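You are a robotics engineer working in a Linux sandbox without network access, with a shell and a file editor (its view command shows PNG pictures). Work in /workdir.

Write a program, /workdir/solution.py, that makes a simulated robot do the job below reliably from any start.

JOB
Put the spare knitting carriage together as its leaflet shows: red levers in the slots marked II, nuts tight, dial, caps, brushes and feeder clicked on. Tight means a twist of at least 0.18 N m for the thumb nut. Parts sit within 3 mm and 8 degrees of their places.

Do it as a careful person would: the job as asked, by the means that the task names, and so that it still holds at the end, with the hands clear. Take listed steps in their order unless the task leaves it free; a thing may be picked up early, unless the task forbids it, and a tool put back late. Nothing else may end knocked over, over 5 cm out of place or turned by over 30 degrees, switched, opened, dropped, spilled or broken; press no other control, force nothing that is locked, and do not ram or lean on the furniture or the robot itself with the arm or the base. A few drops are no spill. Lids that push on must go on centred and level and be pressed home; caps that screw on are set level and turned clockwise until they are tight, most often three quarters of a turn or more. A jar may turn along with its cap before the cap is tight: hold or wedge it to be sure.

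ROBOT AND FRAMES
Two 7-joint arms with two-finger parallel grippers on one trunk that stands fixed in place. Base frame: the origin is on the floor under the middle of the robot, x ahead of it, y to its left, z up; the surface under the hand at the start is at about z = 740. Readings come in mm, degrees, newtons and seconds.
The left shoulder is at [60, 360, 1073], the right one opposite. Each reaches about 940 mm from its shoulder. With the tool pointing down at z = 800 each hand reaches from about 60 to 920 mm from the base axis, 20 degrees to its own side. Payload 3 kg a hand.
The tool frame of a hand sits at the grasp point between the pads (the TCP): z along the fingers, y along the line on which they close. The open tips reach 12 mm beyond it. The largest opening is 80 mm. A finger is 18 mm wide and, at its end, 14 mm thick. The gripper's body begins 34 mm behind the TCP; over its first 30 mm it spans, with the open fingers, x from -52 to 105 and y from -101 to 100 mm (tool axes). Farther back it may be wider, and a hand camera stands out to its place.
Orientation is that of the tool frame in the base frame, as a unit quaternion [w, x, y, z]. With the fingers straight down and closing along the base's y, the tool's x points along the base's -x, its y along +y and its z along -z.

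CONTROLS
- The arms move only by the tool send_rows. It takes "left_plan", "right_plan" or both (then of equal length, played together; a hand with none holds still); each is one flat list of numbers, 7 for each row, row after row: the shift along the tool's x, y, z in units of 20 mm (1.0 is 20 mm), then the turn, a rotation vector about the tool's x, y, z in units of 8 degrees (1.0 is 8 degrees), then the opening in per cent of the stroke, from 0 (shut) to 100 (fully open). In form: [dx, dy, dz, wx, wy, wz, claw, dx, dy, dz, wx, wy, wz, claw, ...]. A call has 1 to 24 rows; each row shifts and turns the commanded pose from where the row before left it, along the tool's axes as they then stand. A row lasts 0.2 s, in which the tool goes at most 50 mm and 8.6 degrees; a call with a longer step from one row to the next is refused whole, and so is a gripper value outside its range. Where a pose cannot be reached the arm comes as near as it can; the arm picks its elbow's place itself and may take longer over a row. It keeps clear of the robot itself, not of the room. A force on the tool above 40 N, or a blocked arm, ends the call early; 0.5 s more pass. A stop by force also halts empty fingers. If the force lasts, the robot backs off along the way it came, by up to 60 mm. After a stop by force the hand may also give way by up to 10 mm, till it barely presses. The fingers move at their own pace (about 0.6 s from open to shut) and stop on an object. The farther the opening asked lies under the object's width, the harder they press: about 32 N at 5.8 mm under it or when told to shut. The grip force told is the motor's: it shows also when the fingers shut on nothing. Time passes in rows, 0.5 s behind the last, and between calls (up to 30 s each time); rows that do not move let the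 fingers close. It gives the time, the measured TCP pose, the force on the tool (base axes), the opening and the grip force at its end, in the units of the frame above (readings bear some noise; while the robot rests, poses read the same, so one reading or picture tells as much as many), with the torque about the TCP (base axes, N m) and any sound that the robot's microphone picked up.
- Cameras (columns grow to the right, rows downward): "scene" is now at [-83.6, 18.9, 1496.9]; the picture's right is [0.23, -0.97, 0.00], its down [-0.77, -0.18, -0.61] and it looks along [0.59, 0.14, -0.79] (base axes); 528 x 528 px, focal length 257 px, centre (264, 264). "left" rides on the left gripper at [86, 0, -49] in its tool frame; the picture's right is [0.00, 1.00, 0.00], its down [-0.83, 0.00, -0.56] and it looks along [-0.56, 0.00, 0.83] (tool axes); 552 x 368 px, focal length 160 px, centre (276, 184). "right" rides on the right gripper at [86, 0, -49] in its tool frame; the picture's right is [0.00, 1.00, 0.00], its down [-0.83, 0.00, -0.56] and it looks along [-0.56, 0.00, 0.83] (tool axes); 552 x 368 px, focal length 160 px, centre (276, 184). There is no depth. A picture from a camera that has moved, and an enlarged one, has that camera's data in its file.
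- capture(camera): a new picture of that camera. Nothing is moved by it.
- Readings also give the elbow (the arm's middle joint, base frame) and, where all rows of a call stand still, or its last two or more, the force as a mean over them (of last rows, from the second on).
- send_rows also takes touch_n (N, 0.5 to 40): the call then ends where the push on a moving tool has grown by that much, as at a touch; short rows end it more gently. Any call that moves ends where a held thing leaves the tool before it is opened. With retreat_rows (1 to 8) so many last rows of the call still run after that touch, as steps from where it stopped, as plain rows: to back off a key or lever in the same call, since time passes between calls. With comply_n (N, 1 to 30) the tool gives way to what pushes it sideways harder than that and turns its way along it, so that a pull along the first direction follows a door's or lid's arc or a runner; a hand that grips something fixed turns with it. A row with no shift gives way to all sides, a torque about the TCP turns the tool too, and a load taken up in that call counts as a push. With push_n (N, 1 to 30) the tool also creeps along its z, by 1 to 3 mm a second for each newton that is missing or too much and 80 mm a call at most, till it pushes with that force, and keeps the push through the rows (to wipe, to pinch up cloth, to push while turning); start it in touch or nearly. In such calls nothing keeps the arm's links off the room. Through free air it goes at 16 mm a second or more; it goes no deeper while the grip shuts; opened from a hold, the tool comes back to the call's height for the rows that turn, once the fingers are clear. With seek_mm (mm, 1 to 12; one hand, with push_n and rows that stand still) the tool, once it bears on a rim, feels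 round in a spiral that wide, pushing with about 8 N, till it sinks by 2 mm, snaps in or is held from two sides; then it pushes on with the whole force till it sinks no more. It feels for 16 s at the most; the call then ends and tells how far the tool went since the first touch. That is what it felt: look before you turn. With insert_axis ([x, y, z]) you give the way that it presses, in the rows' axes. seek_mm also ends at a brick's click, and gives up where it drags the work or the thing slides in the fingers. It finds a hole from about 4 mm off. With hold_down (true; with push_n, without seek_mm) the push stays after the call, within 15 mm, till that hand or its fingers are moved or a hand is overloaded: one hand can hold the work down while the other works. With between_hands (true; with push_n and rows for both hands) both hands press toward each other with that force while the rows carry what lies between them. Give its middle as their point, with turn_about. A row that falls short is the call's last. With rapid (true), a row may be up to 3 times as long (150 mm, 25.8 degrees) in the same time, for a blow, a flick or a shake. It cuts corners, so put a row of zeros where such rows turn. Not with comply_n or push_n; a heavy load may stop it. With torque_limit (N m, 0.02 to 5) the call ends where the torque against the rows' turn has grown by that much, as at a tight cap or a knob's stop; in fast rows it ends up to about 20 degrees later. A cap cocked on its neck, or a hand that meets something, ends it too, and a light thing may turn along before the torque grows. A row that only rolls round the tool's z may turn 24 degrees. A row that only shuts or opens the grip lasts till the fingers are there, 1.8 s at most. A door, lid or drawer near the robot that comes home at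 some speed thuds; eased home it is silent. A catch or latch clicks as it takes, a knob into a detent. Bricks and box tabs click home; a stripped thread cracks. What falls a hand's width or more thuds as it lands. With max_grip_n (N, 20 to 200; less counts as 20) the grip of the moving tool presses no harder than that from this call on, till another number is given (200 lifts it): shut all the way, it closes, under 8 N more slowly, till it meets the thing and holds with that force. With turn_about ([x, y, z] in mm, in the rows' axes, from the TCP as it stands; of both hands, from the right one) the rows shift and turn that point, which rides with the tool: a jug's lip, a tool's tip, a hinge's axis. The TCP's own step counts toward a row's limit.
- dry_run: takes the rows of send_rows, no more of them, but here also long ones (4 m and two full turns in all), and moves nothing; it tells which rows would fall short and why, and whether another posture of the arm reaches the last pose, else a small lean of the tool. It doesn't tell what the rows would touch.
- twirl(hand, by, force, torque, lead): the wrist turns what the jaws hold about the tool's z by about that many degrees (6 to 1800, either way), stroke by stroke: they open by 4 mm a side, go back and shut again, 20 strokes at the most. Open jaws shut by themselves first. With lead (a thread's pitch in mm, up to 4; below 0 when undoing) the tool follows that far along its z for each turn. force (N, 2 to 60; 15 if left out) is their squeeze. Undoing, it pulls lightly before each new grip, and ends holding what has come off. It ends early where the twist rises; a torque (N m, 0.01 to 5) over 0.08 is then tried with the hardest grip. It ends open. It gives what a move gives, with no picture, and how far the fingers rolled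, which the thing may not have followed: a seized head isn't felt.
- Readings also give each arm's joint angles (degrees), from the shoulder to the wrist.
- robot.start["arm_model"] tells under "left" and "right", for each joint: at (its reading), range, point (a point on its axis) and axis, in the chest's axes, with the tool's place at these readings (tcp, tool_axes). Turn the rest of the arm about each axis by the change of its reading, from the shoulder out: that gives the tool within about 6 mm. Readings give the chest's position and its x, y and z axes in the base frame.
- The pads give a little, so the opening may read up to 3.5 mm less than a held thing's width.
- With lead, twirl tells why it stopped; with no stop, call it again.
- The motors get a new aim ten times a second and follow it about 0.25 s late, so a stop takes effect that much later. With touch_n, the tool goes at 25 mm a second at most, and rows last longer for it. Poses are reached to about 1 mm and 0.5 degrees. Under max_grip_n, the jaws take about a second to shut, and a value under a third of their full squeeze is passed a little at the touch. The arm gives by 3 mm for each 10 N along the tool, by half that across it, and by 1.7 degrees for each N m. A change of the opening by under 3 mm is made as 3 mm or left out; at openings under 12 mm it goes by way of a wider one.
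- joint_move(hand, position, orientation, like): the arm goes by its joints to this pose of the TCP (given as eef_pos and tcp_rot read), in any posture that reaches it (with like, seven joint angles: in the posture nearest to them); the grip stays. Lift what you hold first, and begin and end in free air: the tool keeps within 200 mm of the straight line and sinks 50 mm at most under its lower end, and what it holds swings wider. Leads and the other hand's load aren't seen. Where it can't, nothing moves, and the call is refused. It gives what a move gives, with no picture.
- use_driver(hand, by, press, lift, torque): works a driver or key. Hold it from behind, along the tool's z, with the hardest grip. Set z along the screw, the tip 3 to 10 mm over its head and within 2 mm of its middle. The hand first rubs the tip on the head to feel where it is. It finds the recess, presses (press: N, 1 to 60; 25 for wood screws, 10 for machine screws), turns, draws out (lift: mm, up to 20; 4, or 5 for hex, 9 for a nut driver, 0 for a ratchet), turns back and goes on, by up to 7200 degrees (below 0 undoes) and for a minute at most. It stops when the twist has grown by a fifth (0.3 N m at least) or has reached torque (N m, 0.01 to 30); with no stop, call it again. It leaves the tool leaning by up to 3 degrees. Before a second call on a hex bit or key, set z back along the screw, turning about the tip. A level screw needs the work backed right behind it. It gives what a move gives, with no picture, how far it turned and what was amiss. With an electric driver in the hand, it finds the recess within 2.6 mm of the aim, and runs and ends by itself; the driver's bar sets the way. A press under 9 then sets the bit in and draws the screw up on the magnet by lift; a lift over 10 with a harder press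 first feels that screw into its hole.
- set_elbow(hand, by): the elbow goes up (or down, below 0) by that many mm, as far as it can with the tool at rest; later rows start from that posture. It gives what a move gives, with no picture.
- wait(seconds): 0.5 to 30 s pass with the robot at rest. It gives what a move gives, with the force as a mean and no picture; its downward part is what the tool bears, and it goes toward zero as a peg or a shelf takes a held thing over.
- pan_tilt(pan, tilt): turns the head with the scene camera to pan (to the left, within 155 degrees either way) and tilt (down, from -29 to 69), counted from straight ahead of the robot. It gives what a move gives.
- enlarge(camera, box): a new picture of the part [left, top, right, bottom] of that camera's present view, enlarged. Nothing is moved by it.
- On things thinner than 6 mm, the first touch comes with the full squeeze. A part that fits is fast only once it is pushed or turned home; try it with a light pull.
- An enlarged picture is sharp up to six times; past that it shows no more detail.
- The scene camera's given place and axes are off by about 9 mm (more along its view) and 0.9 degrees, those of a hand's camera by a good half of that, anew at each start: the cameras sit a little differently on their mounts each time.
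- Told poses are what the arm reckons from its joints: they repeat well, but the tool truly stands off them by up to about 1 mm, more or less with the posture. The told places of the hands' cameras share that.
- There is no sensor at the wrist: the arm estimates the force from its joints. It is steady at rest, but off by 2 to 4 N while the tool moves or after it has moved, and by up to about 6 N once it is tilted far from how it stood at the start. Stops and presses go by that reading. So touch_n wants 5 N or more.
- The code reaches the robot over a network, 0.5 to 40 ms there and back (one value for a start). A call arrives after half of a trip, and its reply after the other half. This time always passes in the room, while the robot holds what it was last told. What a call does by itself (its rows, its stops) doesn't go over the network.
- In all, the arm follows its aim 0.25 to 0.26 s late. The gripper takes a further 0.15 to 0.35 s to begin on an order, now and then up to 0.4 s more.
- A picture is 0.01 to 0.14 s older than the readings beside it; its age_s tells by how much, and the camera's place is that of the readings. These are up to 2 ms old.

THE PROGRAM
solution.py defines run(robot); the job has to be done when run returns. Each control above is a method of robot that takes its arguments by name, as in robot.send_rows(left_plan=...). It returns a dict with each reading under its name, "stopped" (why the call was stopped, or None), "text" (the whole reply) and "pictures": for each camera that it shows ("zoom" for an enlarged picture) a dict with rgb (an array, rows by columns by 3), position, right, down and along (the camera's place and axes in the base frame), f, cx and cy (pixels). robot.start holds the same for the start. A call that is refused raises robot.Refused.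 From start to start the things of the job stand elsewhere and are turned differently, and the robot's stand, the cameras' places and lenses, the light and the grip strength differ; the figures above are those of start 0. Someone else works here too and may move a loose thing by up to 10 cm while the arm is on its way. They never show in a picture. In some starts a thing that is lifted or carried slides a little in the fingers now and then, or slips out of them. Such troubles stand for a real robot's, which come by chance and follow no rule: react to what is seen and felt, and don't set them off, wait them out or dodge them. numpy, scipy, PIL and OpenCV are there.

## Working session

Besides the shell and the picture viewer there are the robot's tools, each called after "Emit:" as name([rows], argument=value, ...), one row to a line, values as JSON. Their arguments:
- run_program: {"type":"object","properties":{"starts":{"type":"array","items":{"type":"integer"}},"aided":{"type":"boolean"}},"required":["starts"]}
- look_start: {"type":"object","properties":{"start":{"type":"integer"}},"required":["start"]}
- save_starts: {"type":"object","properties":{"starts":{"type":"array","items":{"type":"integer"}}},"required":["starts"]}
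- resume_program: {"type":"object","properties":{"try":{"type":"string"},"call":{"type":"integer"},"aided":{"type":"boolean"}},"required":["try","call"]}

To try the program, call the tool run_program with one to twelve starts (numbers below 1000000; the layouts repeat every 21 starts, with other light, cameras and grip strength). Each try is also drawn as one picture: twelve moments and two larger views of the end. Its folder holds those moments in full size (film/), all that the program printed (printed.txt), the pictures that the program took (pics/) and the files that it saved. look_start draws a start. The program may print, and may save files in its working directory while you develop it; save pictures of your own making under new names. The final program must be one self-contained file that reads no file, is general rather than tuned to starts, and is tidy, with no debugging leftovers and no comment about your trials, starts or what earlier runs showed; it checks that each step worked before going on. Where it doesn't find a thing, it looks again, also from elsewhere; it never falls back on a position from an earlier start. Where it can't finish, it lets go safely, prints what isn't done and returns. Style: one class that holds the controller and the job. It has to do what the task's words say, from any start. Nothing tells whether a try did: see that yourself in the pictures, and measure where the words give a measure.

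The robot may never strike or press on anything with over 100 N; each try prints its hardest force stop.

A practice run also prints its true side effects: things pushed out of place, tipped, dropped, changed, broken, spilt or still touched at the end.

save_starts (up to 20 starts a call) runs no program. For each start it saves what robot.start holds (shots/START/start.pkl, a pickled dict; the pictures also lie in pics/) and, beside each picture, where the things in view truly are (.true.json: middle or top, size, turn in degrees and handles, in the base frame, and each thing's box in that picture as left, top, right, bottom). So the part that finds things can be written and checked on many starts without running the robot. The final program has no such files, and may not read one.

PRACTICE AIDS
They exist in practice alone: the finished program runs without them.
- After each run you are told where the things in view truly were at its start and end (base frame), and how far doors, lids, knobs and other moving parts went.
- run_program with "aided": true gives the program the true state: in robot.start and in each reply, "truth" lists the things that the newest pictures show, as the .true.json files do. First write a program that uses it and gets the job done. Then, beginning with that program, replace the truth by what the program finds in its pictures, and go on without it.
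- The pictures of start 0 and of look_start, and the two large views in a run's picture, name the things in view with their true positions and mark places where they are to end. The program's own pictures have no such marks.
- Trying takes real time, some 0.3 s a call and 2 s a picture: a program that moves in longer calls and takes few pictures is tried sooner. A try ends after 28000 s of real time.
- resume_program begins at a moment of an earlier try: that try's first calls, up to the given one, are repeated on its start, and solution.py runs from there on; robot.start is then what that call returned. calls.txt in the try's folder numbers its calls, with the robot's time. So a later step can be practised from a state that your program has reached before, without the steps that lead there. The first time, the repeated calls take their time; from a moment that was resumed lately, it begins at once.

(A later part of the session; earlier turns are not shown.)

```bash
cd /workdir && ls -la src dev && wc -l src/* && cat src/a_geom.py
```

```text
dev:
total 232
drwxr-xr-x 3 agent agent  4096 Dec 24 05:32 .
drwxr-xr-x 9 agent agent  4096 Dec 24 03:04 ..
-rw-r--r-- 1 agent agent  3637 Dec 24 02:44 base.py
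-rw-r--r-- 1 agent agent   694 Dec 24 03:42 build.py
-rw-r--r-- 1 agent agent  1842 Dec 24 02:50 cal0.py
-rw-r--r-- 1 agent agent  2144 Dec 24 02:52 cal1.py
-rw-r--r-- 1 agent agent   757 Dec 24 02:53 cal2.py
-rw-r--r-- 1 agent agent  2819 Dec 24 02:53 cal3.py
-rw-r--r-- 1 agent agent  5408 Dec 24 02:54 cal4.py
-rw-r--r-- 1 agent agent  1778 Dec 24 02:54 cal5.py
-rw-r--r-- 1 agent agent  1406 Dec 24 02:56 cal6.py
-rw-r--r-- 1 agent agent  2218 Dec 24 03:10 col1.py
-rw-r--r-- 1 agent agent   873 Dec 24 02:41 e1.py
-rw-r--r-- 1 agent agent   475 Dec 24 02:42 e2.py
-rw-r--r-- 1 agent agent  1791 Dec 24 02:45 e3.py
-rw-r--r-- 1 agent agent  1228 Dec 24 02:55 e4.py
-rw-r--r-- 1 agent agent  2104 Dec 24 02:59 e5.py
-rw-r--r-- 1 agent agent  1174 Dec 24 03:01 e6.py
-rw-r--r-- 1 agent agent   398 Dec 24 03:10 far.py
-rw-r--r-- 1 agent agent  3206 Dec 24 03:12 fitdev.py
-rw-r--r-- 1 agent agent  1641 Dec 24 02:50 geo.py
-rw-r--r-- 1 agent agent 77231 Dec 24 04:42 lays.pkl
-rw-r--r-- 1 agent agent  1756 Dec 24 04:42 lays.py
-rw-r--r-- 1 agent agent  1555 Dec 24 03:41 lib.py
-rw-r--r-- 1 agent agent   757 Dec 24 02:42 mont.py
-rw-r--r-- 1 agent agent   577 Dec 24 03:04 mosaic.py
-rw-r--r-- 1 agent agent  9840 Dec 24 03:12 old_geom.py
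-rw-r--r-- 1 agent agent   760 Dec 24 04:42 plan1.py
-rw-r--r-- 1 agent agent   830 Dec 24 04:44 plan2.py
-rw-r--r-- 1 agent agent  1549 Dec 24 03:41 replay.py
-rw-r--r-- 1 agent agent  1052 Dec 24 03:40 settle.py
-rw-r--r-- 1 agent agent   870 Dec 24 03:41 settle2.py
drwxr-xr-x 2 agent agent  4096 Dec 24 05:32 src_v1
-rw-r--r-- 1 agent agent  1656 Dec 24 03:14 sv1.py
-rw-r--r-- 1 agent agent  3346 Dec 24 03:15 sv2.py
-rw-r--r-- 1 agent agent   777 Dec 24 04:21 x_nut.py
-rw-r--r-- 1 agent agent  1153 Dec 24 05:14 x_side.py

src:
total 112
drwxr-xr-x 2 agent agent  4096 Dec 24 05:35 .
drwxr-xr-x 9 agent agent  4096 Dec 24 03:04 ..
-rw-r--r-- 1 agent agent  7345 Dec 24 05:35 a_geom.py
-rw-r--r-- 1 agent agent 12733 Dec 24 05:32 b_vision.py
-rw-r--r-- 1 agent agent 17515 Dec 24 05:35 c_things.py
-rw-r--r-- 1 agent agent 28237 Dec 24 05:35 d_job.py
-rw-r--r-- 1 agent agent 21270 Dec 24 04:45 e_job.py
-rw-r--r-- 1 agent agent  4184 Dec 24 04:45 z_dev.py
  208 src/a_geom.py
  234 src/b_vision.py
  328 src/c_things.py
  491 src/d_job.py
  392 src/e_job.py
  106 src/z_dev.py
 1759 total
import collections
import contextlib
import functools
import itertools

import cv2
import numpy as np
from scipy.spatial import ConvexHull
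from scipy.spatial.transform import Rotation


# ---------------------------------------------------------------- poses (4 x 4 matrices, mm and degrees)

def pose(position=(0, 0, 0), turn=(0, 0, 0)):
    """A pose from a position and a rotation vector."""
    T = np.eye(4)
    T[:3, :3] = Rotation.from_rotvec(turn, degrees=True).as_matrix()
    T[:3, 3] = position
    return T


def flat(x, y, z=0.0, yaw=0.0):
    return pose((x, y, z), (0, 0, yaw))


def inv(T):
    out = np.eye(4)
    out[:3, :3] = T[:3, :3].T
    out[:3, 3] = -T[:3, :3].T @ T[:3, 3]
    return out


def apply(T, points):
    return np.asarray(points, float) @ T[:3, :3].T + T[:3, 3]


def turn_of(T):
    return Rotation.from_matrix(T[:3, :3]).as_rotvec(degrees=True)


def yaw_of(T):
    return float(np.degrees(np.arctan2(-T[0, 1], T[1, 1])))


def tilt_of(T):
    return float(np.degrees(np.arccos(np.clip(T[2, 2], -1, 1))))


def wrap(angle):
    return (angle + 180.0) % 360.0 - 180.0


def unit(v):
    v = np.asarray(v, float)
    return v / np.maximum(np.linalg.norm(v, axis=-1, keepdims=True), 1e-9)


def lifted(T, dz):
    return pose((0, 0, dz)) @ T


def nudged(T, change):
    """T shifted by the first three numbers and turned about its origin by the last three, in its parent's axes."""
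    out = pose(turn=change[3:6]) @ T
    out[:3, 3] = T[:3, 3] + change[:3]
    return out


def turned_about(point, turn):
    return pose(point, turn) @ pose(-np.asarray(point, float))


def between(A, B, share):
    step = inv(A) @ B
    return A @ pose(share * step[:3, 3], share * turn_of(step))


def distance(A, B):
    return float(np.linalg.norm(A[:3, 3] - B[:3, 3]))


def angle_between(A, B):
    return float(np.degrees(np.arccos(np.clip(((A[:3, :3] * B[:3, :3]).sum() - 1) / 2, -1, 1))))


# ---------------------------------------------------------------- shapes

def rect(x0, x1, y0, y1):
    return np.array([[x0, y0], [x1, y0], [x1, y1], [x0, y1]], float)


def circle(radius, x=0.0, y=0.0, sides=36):
    a = np.arange(sides) * 2 * np.pi / sides
    return np.stack([x + radius * np.cos(a), y + radius * np.sin(a)], 1)


def grown(outline, by):
    """A counter-clockwise outline with all its sides moved outward."""
    along = unit(np.roll(outline, -1, 0) - outline)
    out = np.stack([along[:, 1], -along[:, 0]], 1)
    before = np.roll(out, 1, 0)
    return outline + by * (out + before) / (1 + (out * before).sum(1, keepdims=True))


def ring(outline, z):
    return np.column_stack([outline, np.full(len(outline), float(z))])


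def loft(rings, creases=True, solid=True, polarity=0):
    """A surface through a stack of rings: its edges, and its faces if it is a convex solid.

    Edges show where they form the contour; sharp ones also as creases. A polarity of 1 says that the
    surface is darker than what lies beside it.
    """
    rings = np.asarray(rings, float)
    nxt = np.roll(rings, -1, 1)
    side = unit(np.cross(nxt[1:] - rings[:-1], rings[1:] - nxt[:-1]))
    axis = unit(np.cross(rings[0, 1] - rings[0, 0], rings[0, 2] - rings[0, 1]))
    cap = np.broadcast_to(axis, side[:1].shape)
    top = cap if solid else -cap
    a = np.concatenate([rings, rings[:-1]]).reshape(-1, 3)
    b = np.concatenate([nxt, rings[1:]]).reshape(-1, 3)
    n1 = np.concatenate([-cap, side, np.roll(side, 1, 1)]).reshape(-1, 3)
    n2 = np.concatenate([side, top, side]).reshape(-1, 3)
    solids = []
    if solid:
        normals = np.concatenate([side.reshape(-1, 3), [-axis, axis]])
        points = np.concatenate([rings[:-1].reshape(-1, 3), [rings[0, 0], rings[-1, 0]]])
        solids = [dict(normals=normals, offsets=(normals * points).sum(1), corners=rings.reshape(-1, 3))]
    return dict(a=a, b=b, n1=n1, n2=n2, sharp=creases & ((n1 * n2).sum(1) < 0.85),
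                polarity=np.full(len(a), polarity), solids=solids)


def prism(outline, z0, z1, **style):
    return loft([ring(outline, z0), ring(outline, z1)], **style)


def block(outline, z0, z1, bevel, **style):
    """A prism with rounded-off edges."""
    edge = unit(np.roll(outline, -1, 0) - outline)
    cut = np.stack([outline - bevel * np.roll(edge, 1, 0), outline + bevel * edge], 1).reshape(-1, 2)
    inner = grown(cut, -0.8 * bevel)
    return loft([ring(inner, z0), ring(cut, z0 + bevel), ring(cut, z1 - bevel), ring(inner, z1)],
                **{'creases': False, **style})


def lathe(profile, x=0.0, y=0.0, sides=36, **style):
    return loft([ring(circle(r, x, y, sides), z) for r, z in profile], **style)


def rim(inner, width, z0, z1, lead=0.01, depth=0.01, **style):
    """The wall round a pocket, with a lead-in at its inner edge."""
    outer = grown(inner, width)
    return loft([ring(outer, z0), ring(outer, z1), ring(grown(inner, lead), z1), ring(inner, z1 - depth),
                 ring(inner, z0)], solid=False, **style)


def mark(outline, z):
    """A line on a level face, such as the mouth of a hole."""
    a = ring(outline, z)
    up = np.tile([0.0, 0.0, 1.0], (len(a), 1))
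    return dict(a=a, b=np.roll(a, -1, 0), n1=up, n2=up, sharp=np.ones(len(a), bool),
                polarity=np.zeros(len(a), int), solids=[])


def join(*shapes):
    out = {key: np.concatenate([s[key] for s in shapes]) for key in shapes[0] if key != 'solids'}
    out['solids'] = [solid for s in shapes for solid in s['solids']]
    return out


def moved(shape, T):
    R = T[:3, :3]
    solids = [dict(normals=s['normals'] @ R.T, offsets=s['offsets'] + s['normals'] @ R.T @ T[:3, 3],
                   corners=apply(T, s['corners'])) for s in shape['solids']]
    return dict(shape, a=apply(T, shape['a']), b=apply(T, shape['b']), n1=shape['n1'] @ R.T,
                n2=shape['n2'] @ R.T, solids=solids)


def hidden(points, eye, solids, margin):
    """Which points have one of the solids, grown by the margin, between them and the eye."""
    out = np.zeros(len(points), bool)
    for solid in solids:
        start = points @ solid['normals'].T - solid['offsets'] - margin
        end = solid['normals'] @ eye - solid['offsets'] - margin
        with np.errstate(divide='ignore', invalid='ignore'):
            cross = start / (start - end)
        enter = np.where(start > 0, np.where(end < 0, cross, 2.0), 0.0).max(1)
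        leave = np.where((start <= 0) & (end > 0), cross, 1.0).min(1)
        out |= enter < leave
    return out


def visible_edges(shape, eye, count):
    """Up to count points on the edges that the eye sees, as edge numbers and fractions, and which are contour."""
    a, b = shape['a'], shape['b']
    front1 = ((eye - a) * shape['n1']).sum(1) > 0
    front2 = ((eye - a) * shape['n2']).sum(1) > 0
    contour = front1 != front2
    edges = np.flatnonzero(contour | (shape['sharp'] & front1))
    seen_length = np.linalg.norm(np.cross(b[edges] - a[edges], unit(eye - a[edges])), axis=1)
    ends = np.cumsum(seen_length)
    at = (np.arange(count) + 0.5) * ends[-1] / count
    k = np.searchsorted(ends, at)
    edges, fraction = edges[k], 1 - (ends[k] - at) / seen_length[k]
    points = a[edges] + fraction[:, None] * (b[edges] - a[edges])
    keep = ~hidden(points + 0.3 * unit(eye - points), eye, shape['solids'], -0.03)
    return edges[keep], fraction[keep], contour[edges[keep]]
```

```bash
cd /workdir && cat src/b_vision.py
```

```text
# ---------------------------------------------------------------- pictures

# Brightness and two colour differences, in which shadows change little.
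TONE = np.array([[0.333, 0.333, 0.333], [1.2, -1.2, 0.0], [0.6, 0.6, -1.2]], np.float32)
DIRECTIONS = 12
# Colours against the wood's: red over green, green over blue, and a quarter of the brightness (all logarithmic).
COLOURS = [('wood', (-0.02, -0.03, 0.03)), ('wood', (0.04, 0.03, -0.2)), ('pale', (-0.22, -0.28, 0.1)),
           ('pale', (-0.22, -0.28, -0.04)), ('pale or black', (-0.2, -0.28, -0.18)), ('black', (-0.1, -0.18, -0.33)),
           ('red', (0.68, -0.13, -0.15)), ('orange', (0.36, 0.42, -0.08)), ('yellow', (-0.03, 0.68, -0.03)),
           ('teal', (-0.88, -0.39, -0.1)), ('blue', (-0.54, -0.78, -0.08)), ('green', (-0.7, 0.2, -0.12))]


def make_view(picture, hand, wood=None):
    """A hand camera's picture with its lens and told pose; screens are solids (camera frame) that block its view."""
    told = pose(picture['position'])
    told[:3, :3] = Rotation.from_matrix(np.column_stack([picture[k] for k in ('right', 'down', 'along')])).as_matrix()
    return dict(rgb=cv2.GaussianBlur(np.asarray(picture['rgb'], np.float32), (0, 0), 0.8), f=picture['f'],
                centre=np.array([picture['cx'], picture['cy']], float), told=told, turn=np.eye(4), hand=hand,
                wood=wood, screens=[])


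def project(view, points):
    """Pixels of points that are given in the camera's frame."""
    return points[..., :2] / np.maximum(points[..., 2:], 1.0) * view['f'] + view['centre']


def pixels_at(image, uv):
    uv = (uv - 0.5).astype(np.float32)
    return cv2.remap(image, uv[..., 0], uv[..., 1], cv2.INTER_LINEAR, borderMode=cv2.BORDER_REPLICATE)


def in_picture(view, uv, border=3):
    height, width = view['rgb'].shape[:2]
    return (uv > border).all(-1) & (uv < [width - border, height - border]).all(-1)


def edge_samples(view, shape, T, count):
    """About count points on the edges that a shape at T (camera frame) shows, with their image normals."""
    eye = inv(T)[:3, 3]
    edges, fraction, contour = visible_edges(shape, eye, count)
    along = shape['b'][edges] - shape['a'][edges]
    points = shape['a'][edges] + fraction[:, None] * along
    seen = apply(T, points)
    uv = project(view, seen)
    tangent = unit(project(view, apply(T, points + 0.05 * unit(along))) - uv)
    normal = np.stack([tangent[:, 1], -tangent[:, 0]], 1)
    outward = project(view, apply(T, points + 0.05 * (shape['n1'][edges] + shape['n2'][edges]))) - uv
    normal *= np.where((outward * normal).sum(1) < 0, -1, 1)[:, None]
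    samples = dict(points=points, uv=uv, normal=normal, contour=contour, polarity=shape['polarity'][edges] * contour,
                   shown=(seen[:, 2] > 15) & in_picture(view, uv), scale=view['f'] / np.maximum(seen[:, 2], 15))
    free = ~hidden(seen, np.zeros(3), view['screens'], 0.6)
    return {key: value[free] for key, value in samples.items()}


def match_edges(view, shape, T, reach, count):
    """The shape's edge points, each with the picture's edge that lies within reach (mm) along its normal."""
    samples = edge_samples(view, shape, T, count)
    match = {key: value[samples['shown']] for key, value in samples.items()}
    if len(match['uv']) == 0:
        return dict(match, found=match['uv'], strength=match['scale'])
    uv, normal = match['uv'], match['normal']
    reach = max(2.0, reach * np.median(match['scale']))
    step = 0.5 if reach <= 6 else 1.0
    offsets = step * np.arange(-np.ceil(reach / step) - 2, np.ceil(reach / step) + 3)
    line = uv[:, None] + offsets[None, :, None] * normal[:, None]
    tangent = np.stack([-normal[:, 1], normal[:, 0]], 1)[:, None]
    profile = sum(pixels_at(view['rgb'], line + k * tangent) for k in (-2, -1, 0, 1, 2)) / 5
    profile = (profile / (profile.mean(1, keepdims=True) + 40)) @ TONE.T
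    slope = (profile[:, 2:] - profile[:, :-2]) / (2 * step)
    strength = np.linalg.norm(slope, axis=2)
    strength[match['polarity'][:, None] * slope[..., 0] < 0] = 0
    middle, offsets = strength[:, 1:-1], offsets[2:-2]
    peak = (middle >= strength[:, :-2]) & (middle > strength[:, 2:])
    k = (peak * np.sqrt(middle) * np.exp(-0.75 * (offsets / reach) ** 2)).argmax(1)
    rows = np.arange(len(uv))
    before, best, after = strength[rows, k], strength[rows, k + 1], strength[rows, k + 2]
    shift = np.clip(0.5 * (before - after) / np.minimum(before - 2 * best + after, -1e-9), -1, 1)
    return dict(match, found=uv + (offsets[k] + step * shift)[:, None] * normal, strength=best * peak[rows, k])


def fit_edges(views, shape, poses_of, sigma, reaches, count=250, first=None):
    """Moves a shape's edges onto those of the pictures.

    poses_of(x) gives the shape's pose in each camera's frame, and x is expected within sigma of zero. The first
    edges may be sought from other poses. Returns x and, for each picture, the share of the edge points that it
    confirms.
    """
    sigma = np.append(sigma, 0.08)      # the last unknown is how much all contours seem grown
    x = np.zeros(len(sigma))

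    def misses(x):
        return np.concatenate([((m['found'] - project(v, apply(T, m['points']))) * m['normal']).sum(1) / m['scale']
                               - x[-1] * m['contour'] for v, T, m in zip(views, poses_of(x[:-1]), matches)])

    for reach in reaches:
        matches = [match_edges(v, shape, T, reach, count) for v, T in zip(views, first or poses_of(x[:-1]))]
        strength = np.concatenate([m['strength'] for m in matches])
        noise = np.hypot(0.12, 0.4 / np.concatenate([m['scale'] for m in matches]))
        crowd = np.concatenate([np.full(len(m['scale']), max(len(m['scale']), 100)) for m in matches])
        trust = np.clip(strength / 0.04, 0, 1) * (strength > 0.008) * 30 / crowd / noise ** 2
        miss = misses(x)
        slope = np.stack([(miss - misses(x + 0.01 * e)) / 0.01 for e in np.eye(len(x))], 1)
        step = np.zeros(len(x))
        for widen in (100 if first else 3, 2, 1.5, 1, 1, 1, 1):
            weight = trust / (1 + ((miss - slope @ step) / (widen * np.maximum(noise, reach / 5))) ** 2)
            step = np.linalg.solve(slope.T @ (weight[:, None] * slope) + np.diag(sigma ** -2),
                                   slope.T @ (weight * miss) - x / sigma ** 2)
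        x, first = x + step, None
    confirmed = (abs(miss - slope @ step) < 2.2 * noise) & (strength > 0.012)
    ends = np.cumsum([len(m['scale']) for m in matches])[:-1]
    return x[:-1], [part.sum() / max(len(part), 30) for part in np.split(confirmed, ends)]


def edge_maps(view, spread):
    """For each direction, how clearly the picture has such an edge within spread pixels."""
    key = ('edges', spread)
    if key not in view:
        tone = np.log(view['rgb'] + 40) @ TONE.T
        gx, gy = (cv2.Sobel(tone, cv2.CV_32F, *order, scale=0.125) for order in ((1, 0), (0, 1)))
        straight, oblique = (gx * gx - gy * gy).sum(2), 2 * (gx * gy).sum(2)
        strength = np.clip(np.hypot(straight, oblique) ** 0.5 / 0.03 - 0.25, 0, 1)
        angle = 0.5 * np.arctan2(oblique, straight)
        disc = cv2.getStructuringElement(cv2.MORPH_ELLIPSE, (2 * spread + 1, 2 * spread + 1))
        maps = [strength * np.cos(angle - k * np.pi / DIRECTIONS) ** 20 for k in range(DIRECTIONS)]
        view[key] = np.stack([cv2.blur(cv2.dilate(m.astype(np.float32), disc), (spread + 1 | 1,) * 2) for m in maps])
    return view[key]


def colour_mask(view, colour):
    """Which pixels have this colour, judged against the table's wood as that camera sees it."""
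    if 'colours' not in view:
        log = np.log(view['rgb'] + 8) - view['wood']
        tint = np.stack([log[..., 0] - log[..., 1], log[..., 1] - log[..., 2], 0.25 * log.mean(2)], -1)
        view['colours'] = np.argmin([((tint - np.float32(c)) ** 2).sum(2) for _, c in COLOURS], 0)
    if colour not in view:
        view[colour] = np.float32([colour in name for name, _ in COLOURS])[view['colours']]
    return view[colour]


def wood_of(pictures):
    """The table's colour (logarithmic) in pictures that show mostly table."""
    log = np.log(np.concatenate([np.reshape(p, (-1, 3))[::7] for p in pictures]) + 8.0)
    return np.median(log[(log[:, 0] - log[:, 2] > 0.42) & (log[:, 0] - log[:, 1] < 0.6)], 0).astype(np.float32)


def score_shifts(view, camera, shape, T, shifts, step, mask):
    """How well the picture shows a shape at T, moved by each of the shifts (step mm apart).

    Edges count, and so does a contour with the mask's colour inside and not outside.
    """
    local = inv(camera) @ T
    samples = edge_samples(view, shape, local, 80)
    scale = view['f'] / np.linalg.norm(local[:3, 3])
    maps = edge_maps(view, int(np.clip(round(0.5 * step * scale - 0.7), 0, 12)))
    normal, contour = samples['normal'], samples['contour']
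    direction = np.round(np.arctan2(normal[:, 1], normal[:, 0]) * DIRECTIONS / np.pi).astype(int) % DIRECTIONS
    seen, moves = apply(local, samples['points']), shifts @ camera[:3, :3]
    across = normal * (0.5 * step * scale + 1.5)

    def look_up(image, uv, *layer):
        inside = in_picture(view, uv)
        u, v = np.moveaxis((uv * inside[..., None]).astype(int), -1, 0)
        return np.where(inside, image[(*layer, v, u)], 0.25).mean(1)

    def tint(moves, chosen, side):
        return look_up(mask, project(view, seen[chosen] + moves[:, None]) + side * across[chosen])

    contour, scores = np.flatnonzero(contour), np.zeros(len(shifts))
    if len(contour) < 8:
        return scores
    if mask is None:
        return look_up(maps, project(view, seen + moves[:, None]), direction)
    likely = tint(moves, contour[::max(1, len(contour) // 10)], -1) > (0.26 if len(shifts) > 30 else -1)
    scores[likely] = (0.6 * look_up(maps, project(view, seen + moves[likely, None]), direction)
                      + 0.4 * (tint(moves[likely], contour, -1) - tint(moves[likely], contour, 1)))
    return scores


def lattice(xs, ys, zs):
    return np.stack(np.meshgrid(xs, ys, zs), -1).reshape(-1, 3).astype(float)


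def grid_within(radius, step):
    """Level shifts on a grid, up to a radius."""
    line = step * np.arange(-(radius // step), radius // step + 1)
    shifts = lattice(line, line, [0])
    return shifts[np.linalg.norm(shifts, axis=1) <= radius]


def search_shape(view, camera, shape, colour, places, step, attitudes, most=1):
    """The likeliest poses of a shape, as (score, pose), among the places (step mm apart) and attitudes."""
    mask = colour_mask(view, colour) if colour else None
    size = np.ptp(shape['a'], axis=0).max()
    seen = apply(inv(camera), places + (0, 0, apply(attitudes[0], shape['a'])[:, 2].mean()))
    uv = project(view, seen)
    keep = in_picture(view, uv) & (seen[:, 2] > 15)
    if colour and keep.any():
        window = int(size * view['f'] / np.median(seen[keep, 2])) | 1
        keep[keep] = cv2.blur(mask, (window, window))[tuple(uv[keep].astype(int).T[::-1])] > 0.05
    places = places[keep]
    scores, chosen = np.zeros(len(places)), np.zeros(len(places), int)
    cells = np.floor(places[:, :2] / (0.3 * (camera[2, 3] - places[:, 2:]))) @ (1, 1000)
    for cell in np.unique(cells):
        group = np.flatnonzero(cells == cell)
        middle = places[group].mean(0)
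        table = np.array([score_shifts(view, camera, shape, pose(middle) @ attitude, places[group] - middle, step, mask)
                          for attitude in attitudes])
        scores[group], chosen[group] = table.max(0), table.argmax(0)
    best = []
    while len(best) < most and len(scores) and scores.max() > 0.2:
        k = scores.argmax()
        best.append((scores[k], pose(places[k]) @ attitudes[chosen[k]]))
        scores[np.linalg.norm(places - places[k], axis=1) < 0.4 * size] = 0
    return best


def seen_from_above(views, area, height):
    """Pictures taken from one place, joined into that of a camera looking straight down with a pixel to the mm."""
    told = views[0]['told']
    above = np.array([[0, 1, 0], [1, 0, 0], [0, 0, -1.0]])
    turn = np.eye(4)
    turn[:3, :3] = told[:3, :3].T @ above
    (x0, x1), (y0, y1) = area
    f, centre = told[2, 3] - height, (told[1, 3] - y0, told[0, 3] - x0)
    u, v = np.meshgrid(np.arange(y1 - y0) + 0.5 - centre[0], np.arange(x1 - x0) + 0.5 - centre[1])
    rays = apply(turn, np.stack([u, v, np.full(u.shape, f)], -1))
    rgb = np.zeros(u.shape + (3,), np.float32) + np.exp(views[0]['wood']) - 8
    for view in sorted(views, key=lambda view: view['f']):
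        uv = project(view, rays)
        inside = in_picture(view, uv, 1)
        rgb[inside] = pixels_at(view['rgb'], uv)[inside]
    return dict(views[0], rgb=rgb, f=f, centre=np.array(centre), turn=turn, screens=[])
```

```bash
cd /workdir && cat src/c_things.py
```

```text
# ---------------------------------------------------------------- the kit (each part: origin on its underside)

def trapezoid(x0, half0, x1, half1, y=0.0):
    return np.array([[x0, y - half0], [x1, y - half1], [x1, y + half1], [x0, y + half0]], float)


def turned_part(radius, z0, z1, chamfer, x=0.0, y=0.0, **style):
    return lathe([(radius, z0), (radius, z1 - chamfer), (radius - chamfer, z1)], x, y, creases=False, **style)


def base_shape():
    """The carriage's base plate: origin at the foot of the centre post, x to the rear, y to the left."""
    def pocket(inner, wall):
        return rim(inner, wall, 0, 3.9, 1.1, 1.3, creases=False, polarity=1)

    shapes = [mark(rect(-36, 84, -125.7, 125.7), 0), mark(rect(-94, -36, -60, 60), -1), turned_part(4, 0, 41, 1),
              pocket(trapezoid(40.4, 10.3, 67.7, 29.2), 2.95)]
    for side in (1, -1):
        ends = sorted((65.4 * side, 110.6 * side))
        shapes += [pocket(trapezoid(-20.55, 19.9, 8.65, 9.45, 36 * side), 2.95), pocket(rect(-15.1, -2.9, *ends), 2),
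                   pocket(rect(-0.1, 12.1, *ends), 2), pocket(rect(52.4, 67.6, *ends), 2.9),
                   turned_part(4, 0, 41, 1, 36, 68 * side), turned_part(3, 0, 14.5, 1, -71, 43 * side)]
    return join(*shapes)


def lever_shape(width):
    half = width / 2
    return join(block(rect(-half, half, -22, 22), 0, 5.6, 0.6), block(rect(-half, half, 9, 21), 5.6, 32, 1.2))


def cover_shape():
    return join(prism(rect(-36, 84, -90, 90), 20.5, 23.3), prism(rect(-36, -33, -90, 90), 0, 20.5),
                prism(rect(81, 84, -90, 90), 0, 20.5), block(rect(30, 44, -24, 24), 23.3, 38, 2),
                rim(rect(59.4, 78.6, -9.6, 9.6), 2.5, 23.3, 27), mark(trapezoid(-34, 3.9, -27.3, 0.1), 23.3),
                *[mark(circle(4.7, x, y), 23.3) for x, y in ((0, 0), (36, 68), (36, -68))])


def handle_shape():
    shapes = [moved(lathe([(8.8, -31), (8.8, 31)], sides=24, creases=False), pose((0, 0, 43.6), (-90, 0, 0)))]
    for side in (1, -1):
        shapes += [prism(rect(-12, 12, *sorted((34 * side, 80 * side))), 0, 7.3), mark(circle(4.8, 0, 68 * side), 7.3),
                   lathe([(5.2, 7.3), (5.2, 32)], 0, 42 * side, creases=False)]
    return join(*shapes)


def sinker_shape():
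    half = np.array([[6, 60], [-15.3, 101.2], [-32, 98.8], [-40.8, 88]])
    plain = dict(creases=False)
    return join(prism(np.concatenate([half, half[::-1] * [1, -1]]), 0, 2, **plain),
                prism(rect(1, 15, -60, 60), 0, 2, **plain), prism(rect(13, 15, -60, 60), 2, 14, **plain),
                *[mark(circle(3.7, 0, y), 2) for y in (43, -43)],
                *[turned_part(2.9, 2, 12.5, 0.8, x, y) for x, y in ((-24, 81), (-26, 0), (-24, -81))])


def grip(x, y, yaw, width, face, tips=None, skew=0):
    """A way to hold a part: where, the hand's yaw, the width between the pads and the heights that they may touch.

    Tips is the fingertips' height for fitting the part; without it the grip only serves for fetching, for which
    the hand may also be askew by so many degrees.
    """
    return [dict(at=(x, y), yaw=yaw + turn, width=width, face=face, tips=tips, skew=skew) for turn in (0, 180)]


def round_grip(width, face, tips):
    return grip(0, 0, 0, width, face, tips)[:1] + grip(0, 0, ROUND / 2, width, face)[:1]


def points_on(shape, gap=5.0):
    """Points along all of a shape's edges."""
    points = np.concatenate([np.linspace(a, b, int(np.linalg.norm(b - a) / gap) + 2) for a, b in zip(shape['a'], shape['b'])])
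    return points[np.unique(np.round(points / 2), axis=0, return_index=True)[1]]


def kind(shape, colour, grips, spin=360):
    """A kind of part. It looks the same when turned by spin degrees."""
    return dict(shape=shape, colour=colour, grips=grips, spin=spin, size=np.ptp(shape['a'], axis=0).max(),
                middle=(shape['a'].min(0) + shape['a'].max(0)) / 2, cloud=points_on(shape))


ROUND = 15
KINDS = {
    'stitch cam': kind(block(trapezoid(-14, 19, 14, 9), 0, 15, 0.65), 'orange',
                       grip(0, 0, 90, 28, (2, 15), 6, 24) + grip(-11, 0, 0, 37.5, (2, 15), None, 8)),
    'raising cam': kind(block(trapezoid(-13, 28, 13, 10), 0, 15, 0.5), 'yellow',
                        grip(0, 0, 90, 26, (2, 15), 6, 24) + grip(-11, 0, 0, 55, (2, 15), None, 8)),
    'hold lever': kind(lever_shape(11), 'red',
                       grip(0, 15, 0, 12, (12, 31), 17, 40) + grip(0, 15, 90, 11, (12, 31), 17, 40)),
    'slip lever': kind(lever_shape(14), 'teal',
                       grip(0, 15, 0, 12, (12, 31), 17, 40) + grip(0, 15, 90, 14, (12, 31), 17, 40)),
    'cover': kind(cover_shape(), 'pale', grip(37, 0, 0, 48, (25.5, 38), 25.5) + grip(37, 0, 90, 14, (28.5, 38), 28.5)),
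    'tripper': kind(join(block(rect(-9, 9, -9, 9), 0, 18, 0.6),
                         prism(trapezoid(9, 4.8, 25, 1.5), 9.1, 14.9, creases=False)), 'blue',
                    grip(0, 0, 0, 18, (2, 18), 6, 32) + grip(8, 0, 90, 34, (3, 13), None, 8)),
    'ring': kind(join(turned_part(26, 0, 8, 0.9), mark(circle(4.5), 8)), 'teal', round_grip(52, (1.5, 8), 1.8), ROUND),
    'dial': kind(turned_part(22, 0, 17, 1.3), 'pale', round_grip(44, (2, 17), 5), ROUND),
    'handle': kind(handle_shape(), 'pale', grip(0, 0, 90, 17.6, (31, 52), 34.6, 24)[:1]
                   + grip(0, 42, 0, 10.4, (10, 30)), 180),
    'cap': kind(turned_part(9, 0, 16, 1.35, polarity=1), 'black', round_grip(18, (2, 16), 4), ROUND),
    'sinker plate': kind(sinker_shape(), 'pale', grip(-26, 0, 0, 5.8, (3.2, 12), 3.2) + grip(-26, 0, 45, 5.8, (3.2, 12))
                         + grip(-26, 0, -45, 5.8, (3.2, 12))),
    'nut': kind(join(lathe([(8.05, 0), (8.05, 6.85)], creases=False), turned_part(13, 6.85, 20, 1),
                     mark(circle(3.3), 20)), 'pale', round_grip(26, (4, 20), 11), ROUND),
    'feeder': kind(join(turned_part(10, 0, 18, 1.15), lathe([(4.46, 18), (8.1, 27)]), mark(circle(2.8), 27)),
                   'green', round_grip(20, (2, 18), 5), ROUND),
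    'brush': kind(join(lathe([(16, 1.3), (16, 4)], creases=False), turned_part(8, 4, 19, 1.25)), 'pale',
                  round_grip(16, (6, 19), 6), ROUND),
}
BASE = base_shape()
BASE_HEIGHT = 22.0
LEAFLET = moved(prism(rect(0, 296, -214, 214), -1, 0, creases=False), pose(turn=(0, -62, 0)))
LEAFLET_FOOT = moved(prism(rect(0, 140, -214, 214), -1, 0, creases=False), pose(turn=(0, -62, 0)))
LEAFLET_FOOT.update({key: LEAFLET_FOOT[key][np.minimum(LEAFLET_FOOT['a'], LEAFLET_FOOT['b'])[:, 2] < 50]
                     for key in LEAFLET_FOOT if key != 'solids'})
# What the hands keep clear of: the base on its board, the wall behind it, and the leaflet with its box.
WALL = 353
BOARD = prism(rect(-106, 96, -138, 138), -BASE_HEIGHT, -1)
BASE_BULK = join(BASE, BOARD, prism(rect(-22, 70, -114, 114), 0, 4), prism(rect(-48, 97, -139, 139), -BASE_HEIGHT, 0),
                 prism(rect(0, 28, -168, 168), -BASE_HEIGHT, -12), prism(rect(WALL, 600, -1100, 1100), 0, 900))
LEAFLET_BULK = join(*[prism(rect(x, 230, -216, 216), 0, (x + 3) * np.tan(np.radians(62))) for x in range(-2, 140, 3)])
# Left of the base stand the sinker plate's wooden rest and, beyond this many mm, another kit.
REST_ZONE, REST_HEIGHT = ring(rect(-240, -90, 70, 420), 0), 12
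OTHER_KIT = 520


@functools.cache
def resting(name):
    """The poses in which a part can lie on a level surface with its middle over the origin, upright first."""
    part = KINDS[name]
    faces = ConvexHull(part['shape']['a'] - part['middle']).equations
    feet = -faces[:, 3:] * faces[:, :3]
    stable = faces[((feet @ faces[:, :3].T + faces[:, 3]).max(1) < 0.03) & (-faces[:, 3] < 2 * part['middle'][2])]
    downs, poses = [], []
    for *down, depth in [(0, 0, -1, -part['middle'][2]), *sorted(stable.tolist(), key=lambda face: -face[3])]:
        if all(np.dot(down, other) < 0.9 for other in downs):
            downs += [apply(flat(0, 0, 0, yaw), down) for yaw in range(0, 360, part['spin'])]
            turn = unit(np.cross(down, (0, 0, -1)) + (1e-6, 0, 0)) * np.degrees(np.arccos(np.clip(-down[2], -1, 1)))
            poses.append(pose((0, 0, -depth), turn) @ pose(-part['middle']))
    return poses


@functools.cache
def attitudes(name, fallen=False, leaning=False):
    """Poses to try for a part over the origin: upright at any yaw, also fallen over, also leaning on something."""
    part, poses = KINDS[name], []
    gap, lean = (15, 28) if part['size'] < 100 else (6, 12)
    leans = [(0, 0)] + list(circle(lean, sides=6)) * leaning
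    for T, (x, y) in itertools.product(resting(name)[:None if fallen else 1], leans):
        T = turned_about(apply(T, part['middle']), (x, y, 0)) @ T
        span = part['spin'] if abs(T[2, 2]) > 0.999 else 360
        if part['spin'] != ROUND or all(abs(tilt_of(T) - tilt_of(other)) > 10 for other in poses):
            poses += [flat(0, 0, 0, yaw) @ T for yaw in range(0, span, gap)]
    return poses


def middle_of(thing):
    return apply(thing['pose'], KINDS[thing['kind']]['middle'])


def cloud_of(thing):
    return apply(thing['pose'], KINDS[thing['kind']]['cloud'])


def solids_of(things):
    return [solid for thing in things for solid in moved(KINDS[thing['kind']]['shape'], thing['pose'])['solids']]


def footprint(thing):
    return cv2.convexHull(cloud_of(thing)[:, :2].astype(np.float32))


def overlap(one, other):
    """Whether two things, as they were seen, would take up the same place."""
    return cv2.intersectConvexConvex(footprint(one), footprint(other))[0] > 60


def leaflet_steps(slot):
    """The leaflet's steps, given the x of the slots marked II.

    Each has a part and its place on the base or on an earlier part, and the height above that place at which the
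    part first meets its guides. A nut's place is the top of its thread.
    """
    def step(name, on, x, y, z, yaw, entry, how='lay'):
        return dict(kind=name, on=on, place=flat(x, y, z, yaw), entry=entry, how=how)

    return [step('stitch cam', 'base', -6, 36, 0, 0, 4), step('stitch cam', 'base', -6, -36, 0, 0, 4),
            step('raising cam', 'base', 54, 0, 0, 180, 4),
            step('hold lever', 'base', slot, 88, 0, 0, 4), step('hold lever', 'base', slot, -88, 0, 180, 4),
            step('slip lever', 'base', 60, 88, 0, 0, 4), step('slip lever', 'base', 60, -88, 0, 180, 4),
            step('cover', 'base', 0, 0, 0, 0, 21),
            step('tripper', 'cover', 69, 0, 24, 0, 4), step('ring', 'base', 0, 0, 24, 0, 18),
            step('dial', 'base', 0, 0, 32, 0, 10, 'click'),
            step('handle', 'base', 36, 0, 24, 0, 18),
            step('cap', 'base', 36, 68, 32, 0, 10, 'click'), step('cap', 'base', 36, -68, 32, 0, 10, 'click'),
            step('sinker plate', 'base', -71, 0, 0, 0, 15),
            step('nut', 'base', -71, -43, 8, 0, 7, 'screw'), step('nut', 'base', -71, 43, 8, 0, 7, 'screw'),
            step('feeder', 'sinker plate', -26, 0, 2, 0, 11, 'click'),
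            step('brush', 'sinker plate', -24, 81, 2, 0, 11, 'click'),
            step('brush', 'sinker plate', -24, -81, 2, 0, 11, 'click')]


SLOTS = (-9, 6)     # x of the two slots for a hold lever
THREAD = 6.0        # how far a nut runs down its stud, a mm to the turn
NUT_TIPS = 15.5     # how high over the base the fingertips stay on a nut, to clear the sinker plate's flange
TIGHT = 0.24        # N m; 0.18 are asked for, and the reading is noisy


# ---------------------------------------------------------------- the robot's hands

HANDS = ('left', 'right')
DOWN = np.diag([-1.0, 1.0, -1.0, 1.0])
WRIST_MIDDLE = {'left': -45, 'right': 45}
WRIST = np.array([(x, y, z) for x, z in circle(56, -88, -207, 12) for y in range(-100, 101, 20)])


def hand_pose(position, yaw, pitch=0.0):
    """Fingers down; at yaw 0 they close along y and the camera is on the near side. Pitch raises the camera."""
    return pose(position, (0, 0, yaw)) @ pose(turn=(0, pitch, 0)) @ DOWN


def hand_pieces(opening):
    """The gripper in its tool frame, as stacks of (outline, z); the camera's own housing comes last."""
    pieces = []
    for side in (1, -1):
        def section(half_x, inner, outer, z):
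            return rect(-half_x, half_x, *sorted((side * (opening / 2 + inner), side * (opening / 2 + outer)))), z
        pieces += [[section(9, 0, 15, -6.5), section(9, 0, 15, 12)],
                   [section(10.5, 7, 26, -22), section(9, 9, 16, -6.5)],
                   [section(11, 7, 26, -35), section(10.5, 7, 26, -22)]]
    return pieces + [[(rect(-24, 24, -101, 101), -55), (rect(-15, 15, -101, 101), -34.5)],
                     [(rect(-31, 31, -101, 101), -115), (rect(-24, 24, -101, 101), -55)],
                     [(rect(-54, -24, -17, 17), -88), (rect(-54, -24, -17, 17), -48)],
                     [(circle(95, sides=12), -200), (circle(95, sides=12), -118)],
                     [(rect(24, 112, -17, 17), -115), (rect(72, 112, -17, 17), -48)]]


@functools.cache
def hand_shape(opening):
    """What of the gripper can hide things from its camera."""
    return join(*[loft([ring(*level) for level in piece]) for piece in hand_pieces(opening)[:7]])


@functools.cache
def hand_cloud(opening):
    """Points all over the gripper, closest on the fingers."""
    points = []
    for (top, z0), (bottom, z1) in hand_pieces(opening):
        gap = 3.0 if z1 > -30 else 7.0 if z1 > -100 else 20.0
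        low = ring(bottom, z1)
        outlines = [ring(top, z0) * t + low * (1 - t) for t in np.linspace(0, 1, int((z1 - z0) / gap) + 2)]
        outlines += [low.mean(0) * t + low * (1 - t) for t in np.linspace(0, 1, int(np.ptp(bottom, 0).min() / gap) + 2)]
        for outline in outlines:
            for a, b in zip(outline, np.roll(outline, -1, 0)):
                points.append(np.linspace(a, b, int(np.linalg.norm(b - a) / gap) + 1, endpoint=False))
    return np.concatenate(points)


def shoulder(hand):
    return np.array([60.0, 360.0 if hand == 'left' else -360.0, 1073.0])


def arm_posture(hand, T):
    """With the arm in one plane and its tool at T: the mm it could still stretch, and its wrist's bend and roll."""
    x, y, z = T[:3, :3].T @ (T[:3, 3] - shoulder(hand))
    out, down = np.hypot(x, y) - 88, z - 207
    span = np.hypot(out, down)
    forearm = np.arctan2(down, out) + np.arccos(min((span ** 2 + 392.8 ** 2 - 326.6 ** 2) / (2 * 392.8 * span), 1))
    return 719.4 - span, 77.9 - np.degrees(forearm), wrap(np.degrees(np.arctan2(-y, -x)) - WRIST_MIDDLE[hand])


def spare_reach(hand, T):
    return arm_posture(hand, T)[0]


def wrist_cloud(hand, T):
    """Points (tool frame) on the arm's wrist, which stands off the tool's axis toward the shoulder."""
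    x, y = unit((T[:3, :3].T @ (T[:3, 3] - shoulder(hand)))[:2])
    return WRIST @ np.array([[x, y, 0], [-y, x, 0], [0, 0, 1]])


def wrist_roll(hand, T):
    """The hand's roll, counted from the middle of the wrist's range, and its lean as a level rotation vector."""
    x, y, z, w = Rotation.from_matrix((T @ DOWN)[:3, :3]).as_quat()
    yaw = np.degrees(2 * np.arctan2(z, w))
    return wrap(yaw - middle_yaw(hand, T[:3, 3])), turn_of(T @ DOWN @ flat(0, 0, 0, -yaw))


def middle_yaw(hand, position):
    way = position - shoulder(hand)
    return np.degrees(np.arctan2(way[1], way[0])) + WRIST_MIDDLE[hand]


RELEASE = 8.0       # by how much the fingers open to let a fitted part go


@functools.cache
def holds(name, fetching):
    """The ways to have the hand on an upright part, cheapest first; hold is the tool's pose in the part's frame.

    A part that is only fetched may be held low, with the hand leaning far and not square to its faces.
    """
    out = []
    for way in KINDS[name]['grips']:
        if fetching:
            angles = itertools.product((0, 15, -15, 28, -28, 37, 44, 50), (0, 7, -7, 14, -14, 21, -21),
                                       np.arange(-way['skew'], way['skew'] + 1, 8))
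        else:
            pitches = () if way['tips'] is None else (0,) if name == 'nut' else (0, 8, -8, 16, -16)
            angles = [(pitch, 0, 0) for pitch in pitches]
        for pitch, roll, skew in angles:
            T = flat(0, 0, 0, way['yaw'] + skew) @ pose(turn=(roll, 0, 0)) @ hand_pose((0, 0, 0), 0, pitch)
            opening = way['width'] + 14 + 0.2 * abs(skew) + 0.2 * abs(roll)
            tips = apply(T, ring(rect(-9, 9, -way['width'] / 2, way['width'] / 2), 12))[:, 2]
            outer = apply(T, ring(rect(-9, 9, -opening / 2 - 15, opening / 2 + 15), 12))[:, 2]
            z = max((way['face'][0] if fetching else way['tips']) - tips.min(), 1.5 - outer.min())
            if z + max(tips[:2].min(), tips[2:].min()) < way['face'][1] - 6 or not roll:
                pad = apply(T, (0, 0, 3 if abs(pitch) < 20 else 6))
                cost = ((0.3 if fetching else 0.9) * abs(pitch) + 0.4 * abs(skew)
                        + (0.4 if name == 'handle' else 1.2) * abs(roll)
                        + 6 * (way['tips'] is None and KINDS[name]['spin'] != ROUND) * (1 + 2 * (name == 'handle')))
                hold = pose((*(way['at'] - pad[:2]), z)) @ T
                out.append(dict(hold=hold, width=way['width'], opening=opening, cost=cost, angles=(pitch, roll, skew)))
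                if fetching and not roll and abs(pitch) < 20 and abs(skew) < 10:
                    high = max(0, way['face'][1] - way['face'][0] - 5)
                    out += [dict(out[-1], hold=lifted(hold, up) @ pose((aside, 0, 0)), opening=opening - 7,
                                 cost=cost + 10 + abs(aside)) for up in (0, high) for aside in (0, 5, -5)]
    return sorted(out, key=lambda way: way['cost'])
```

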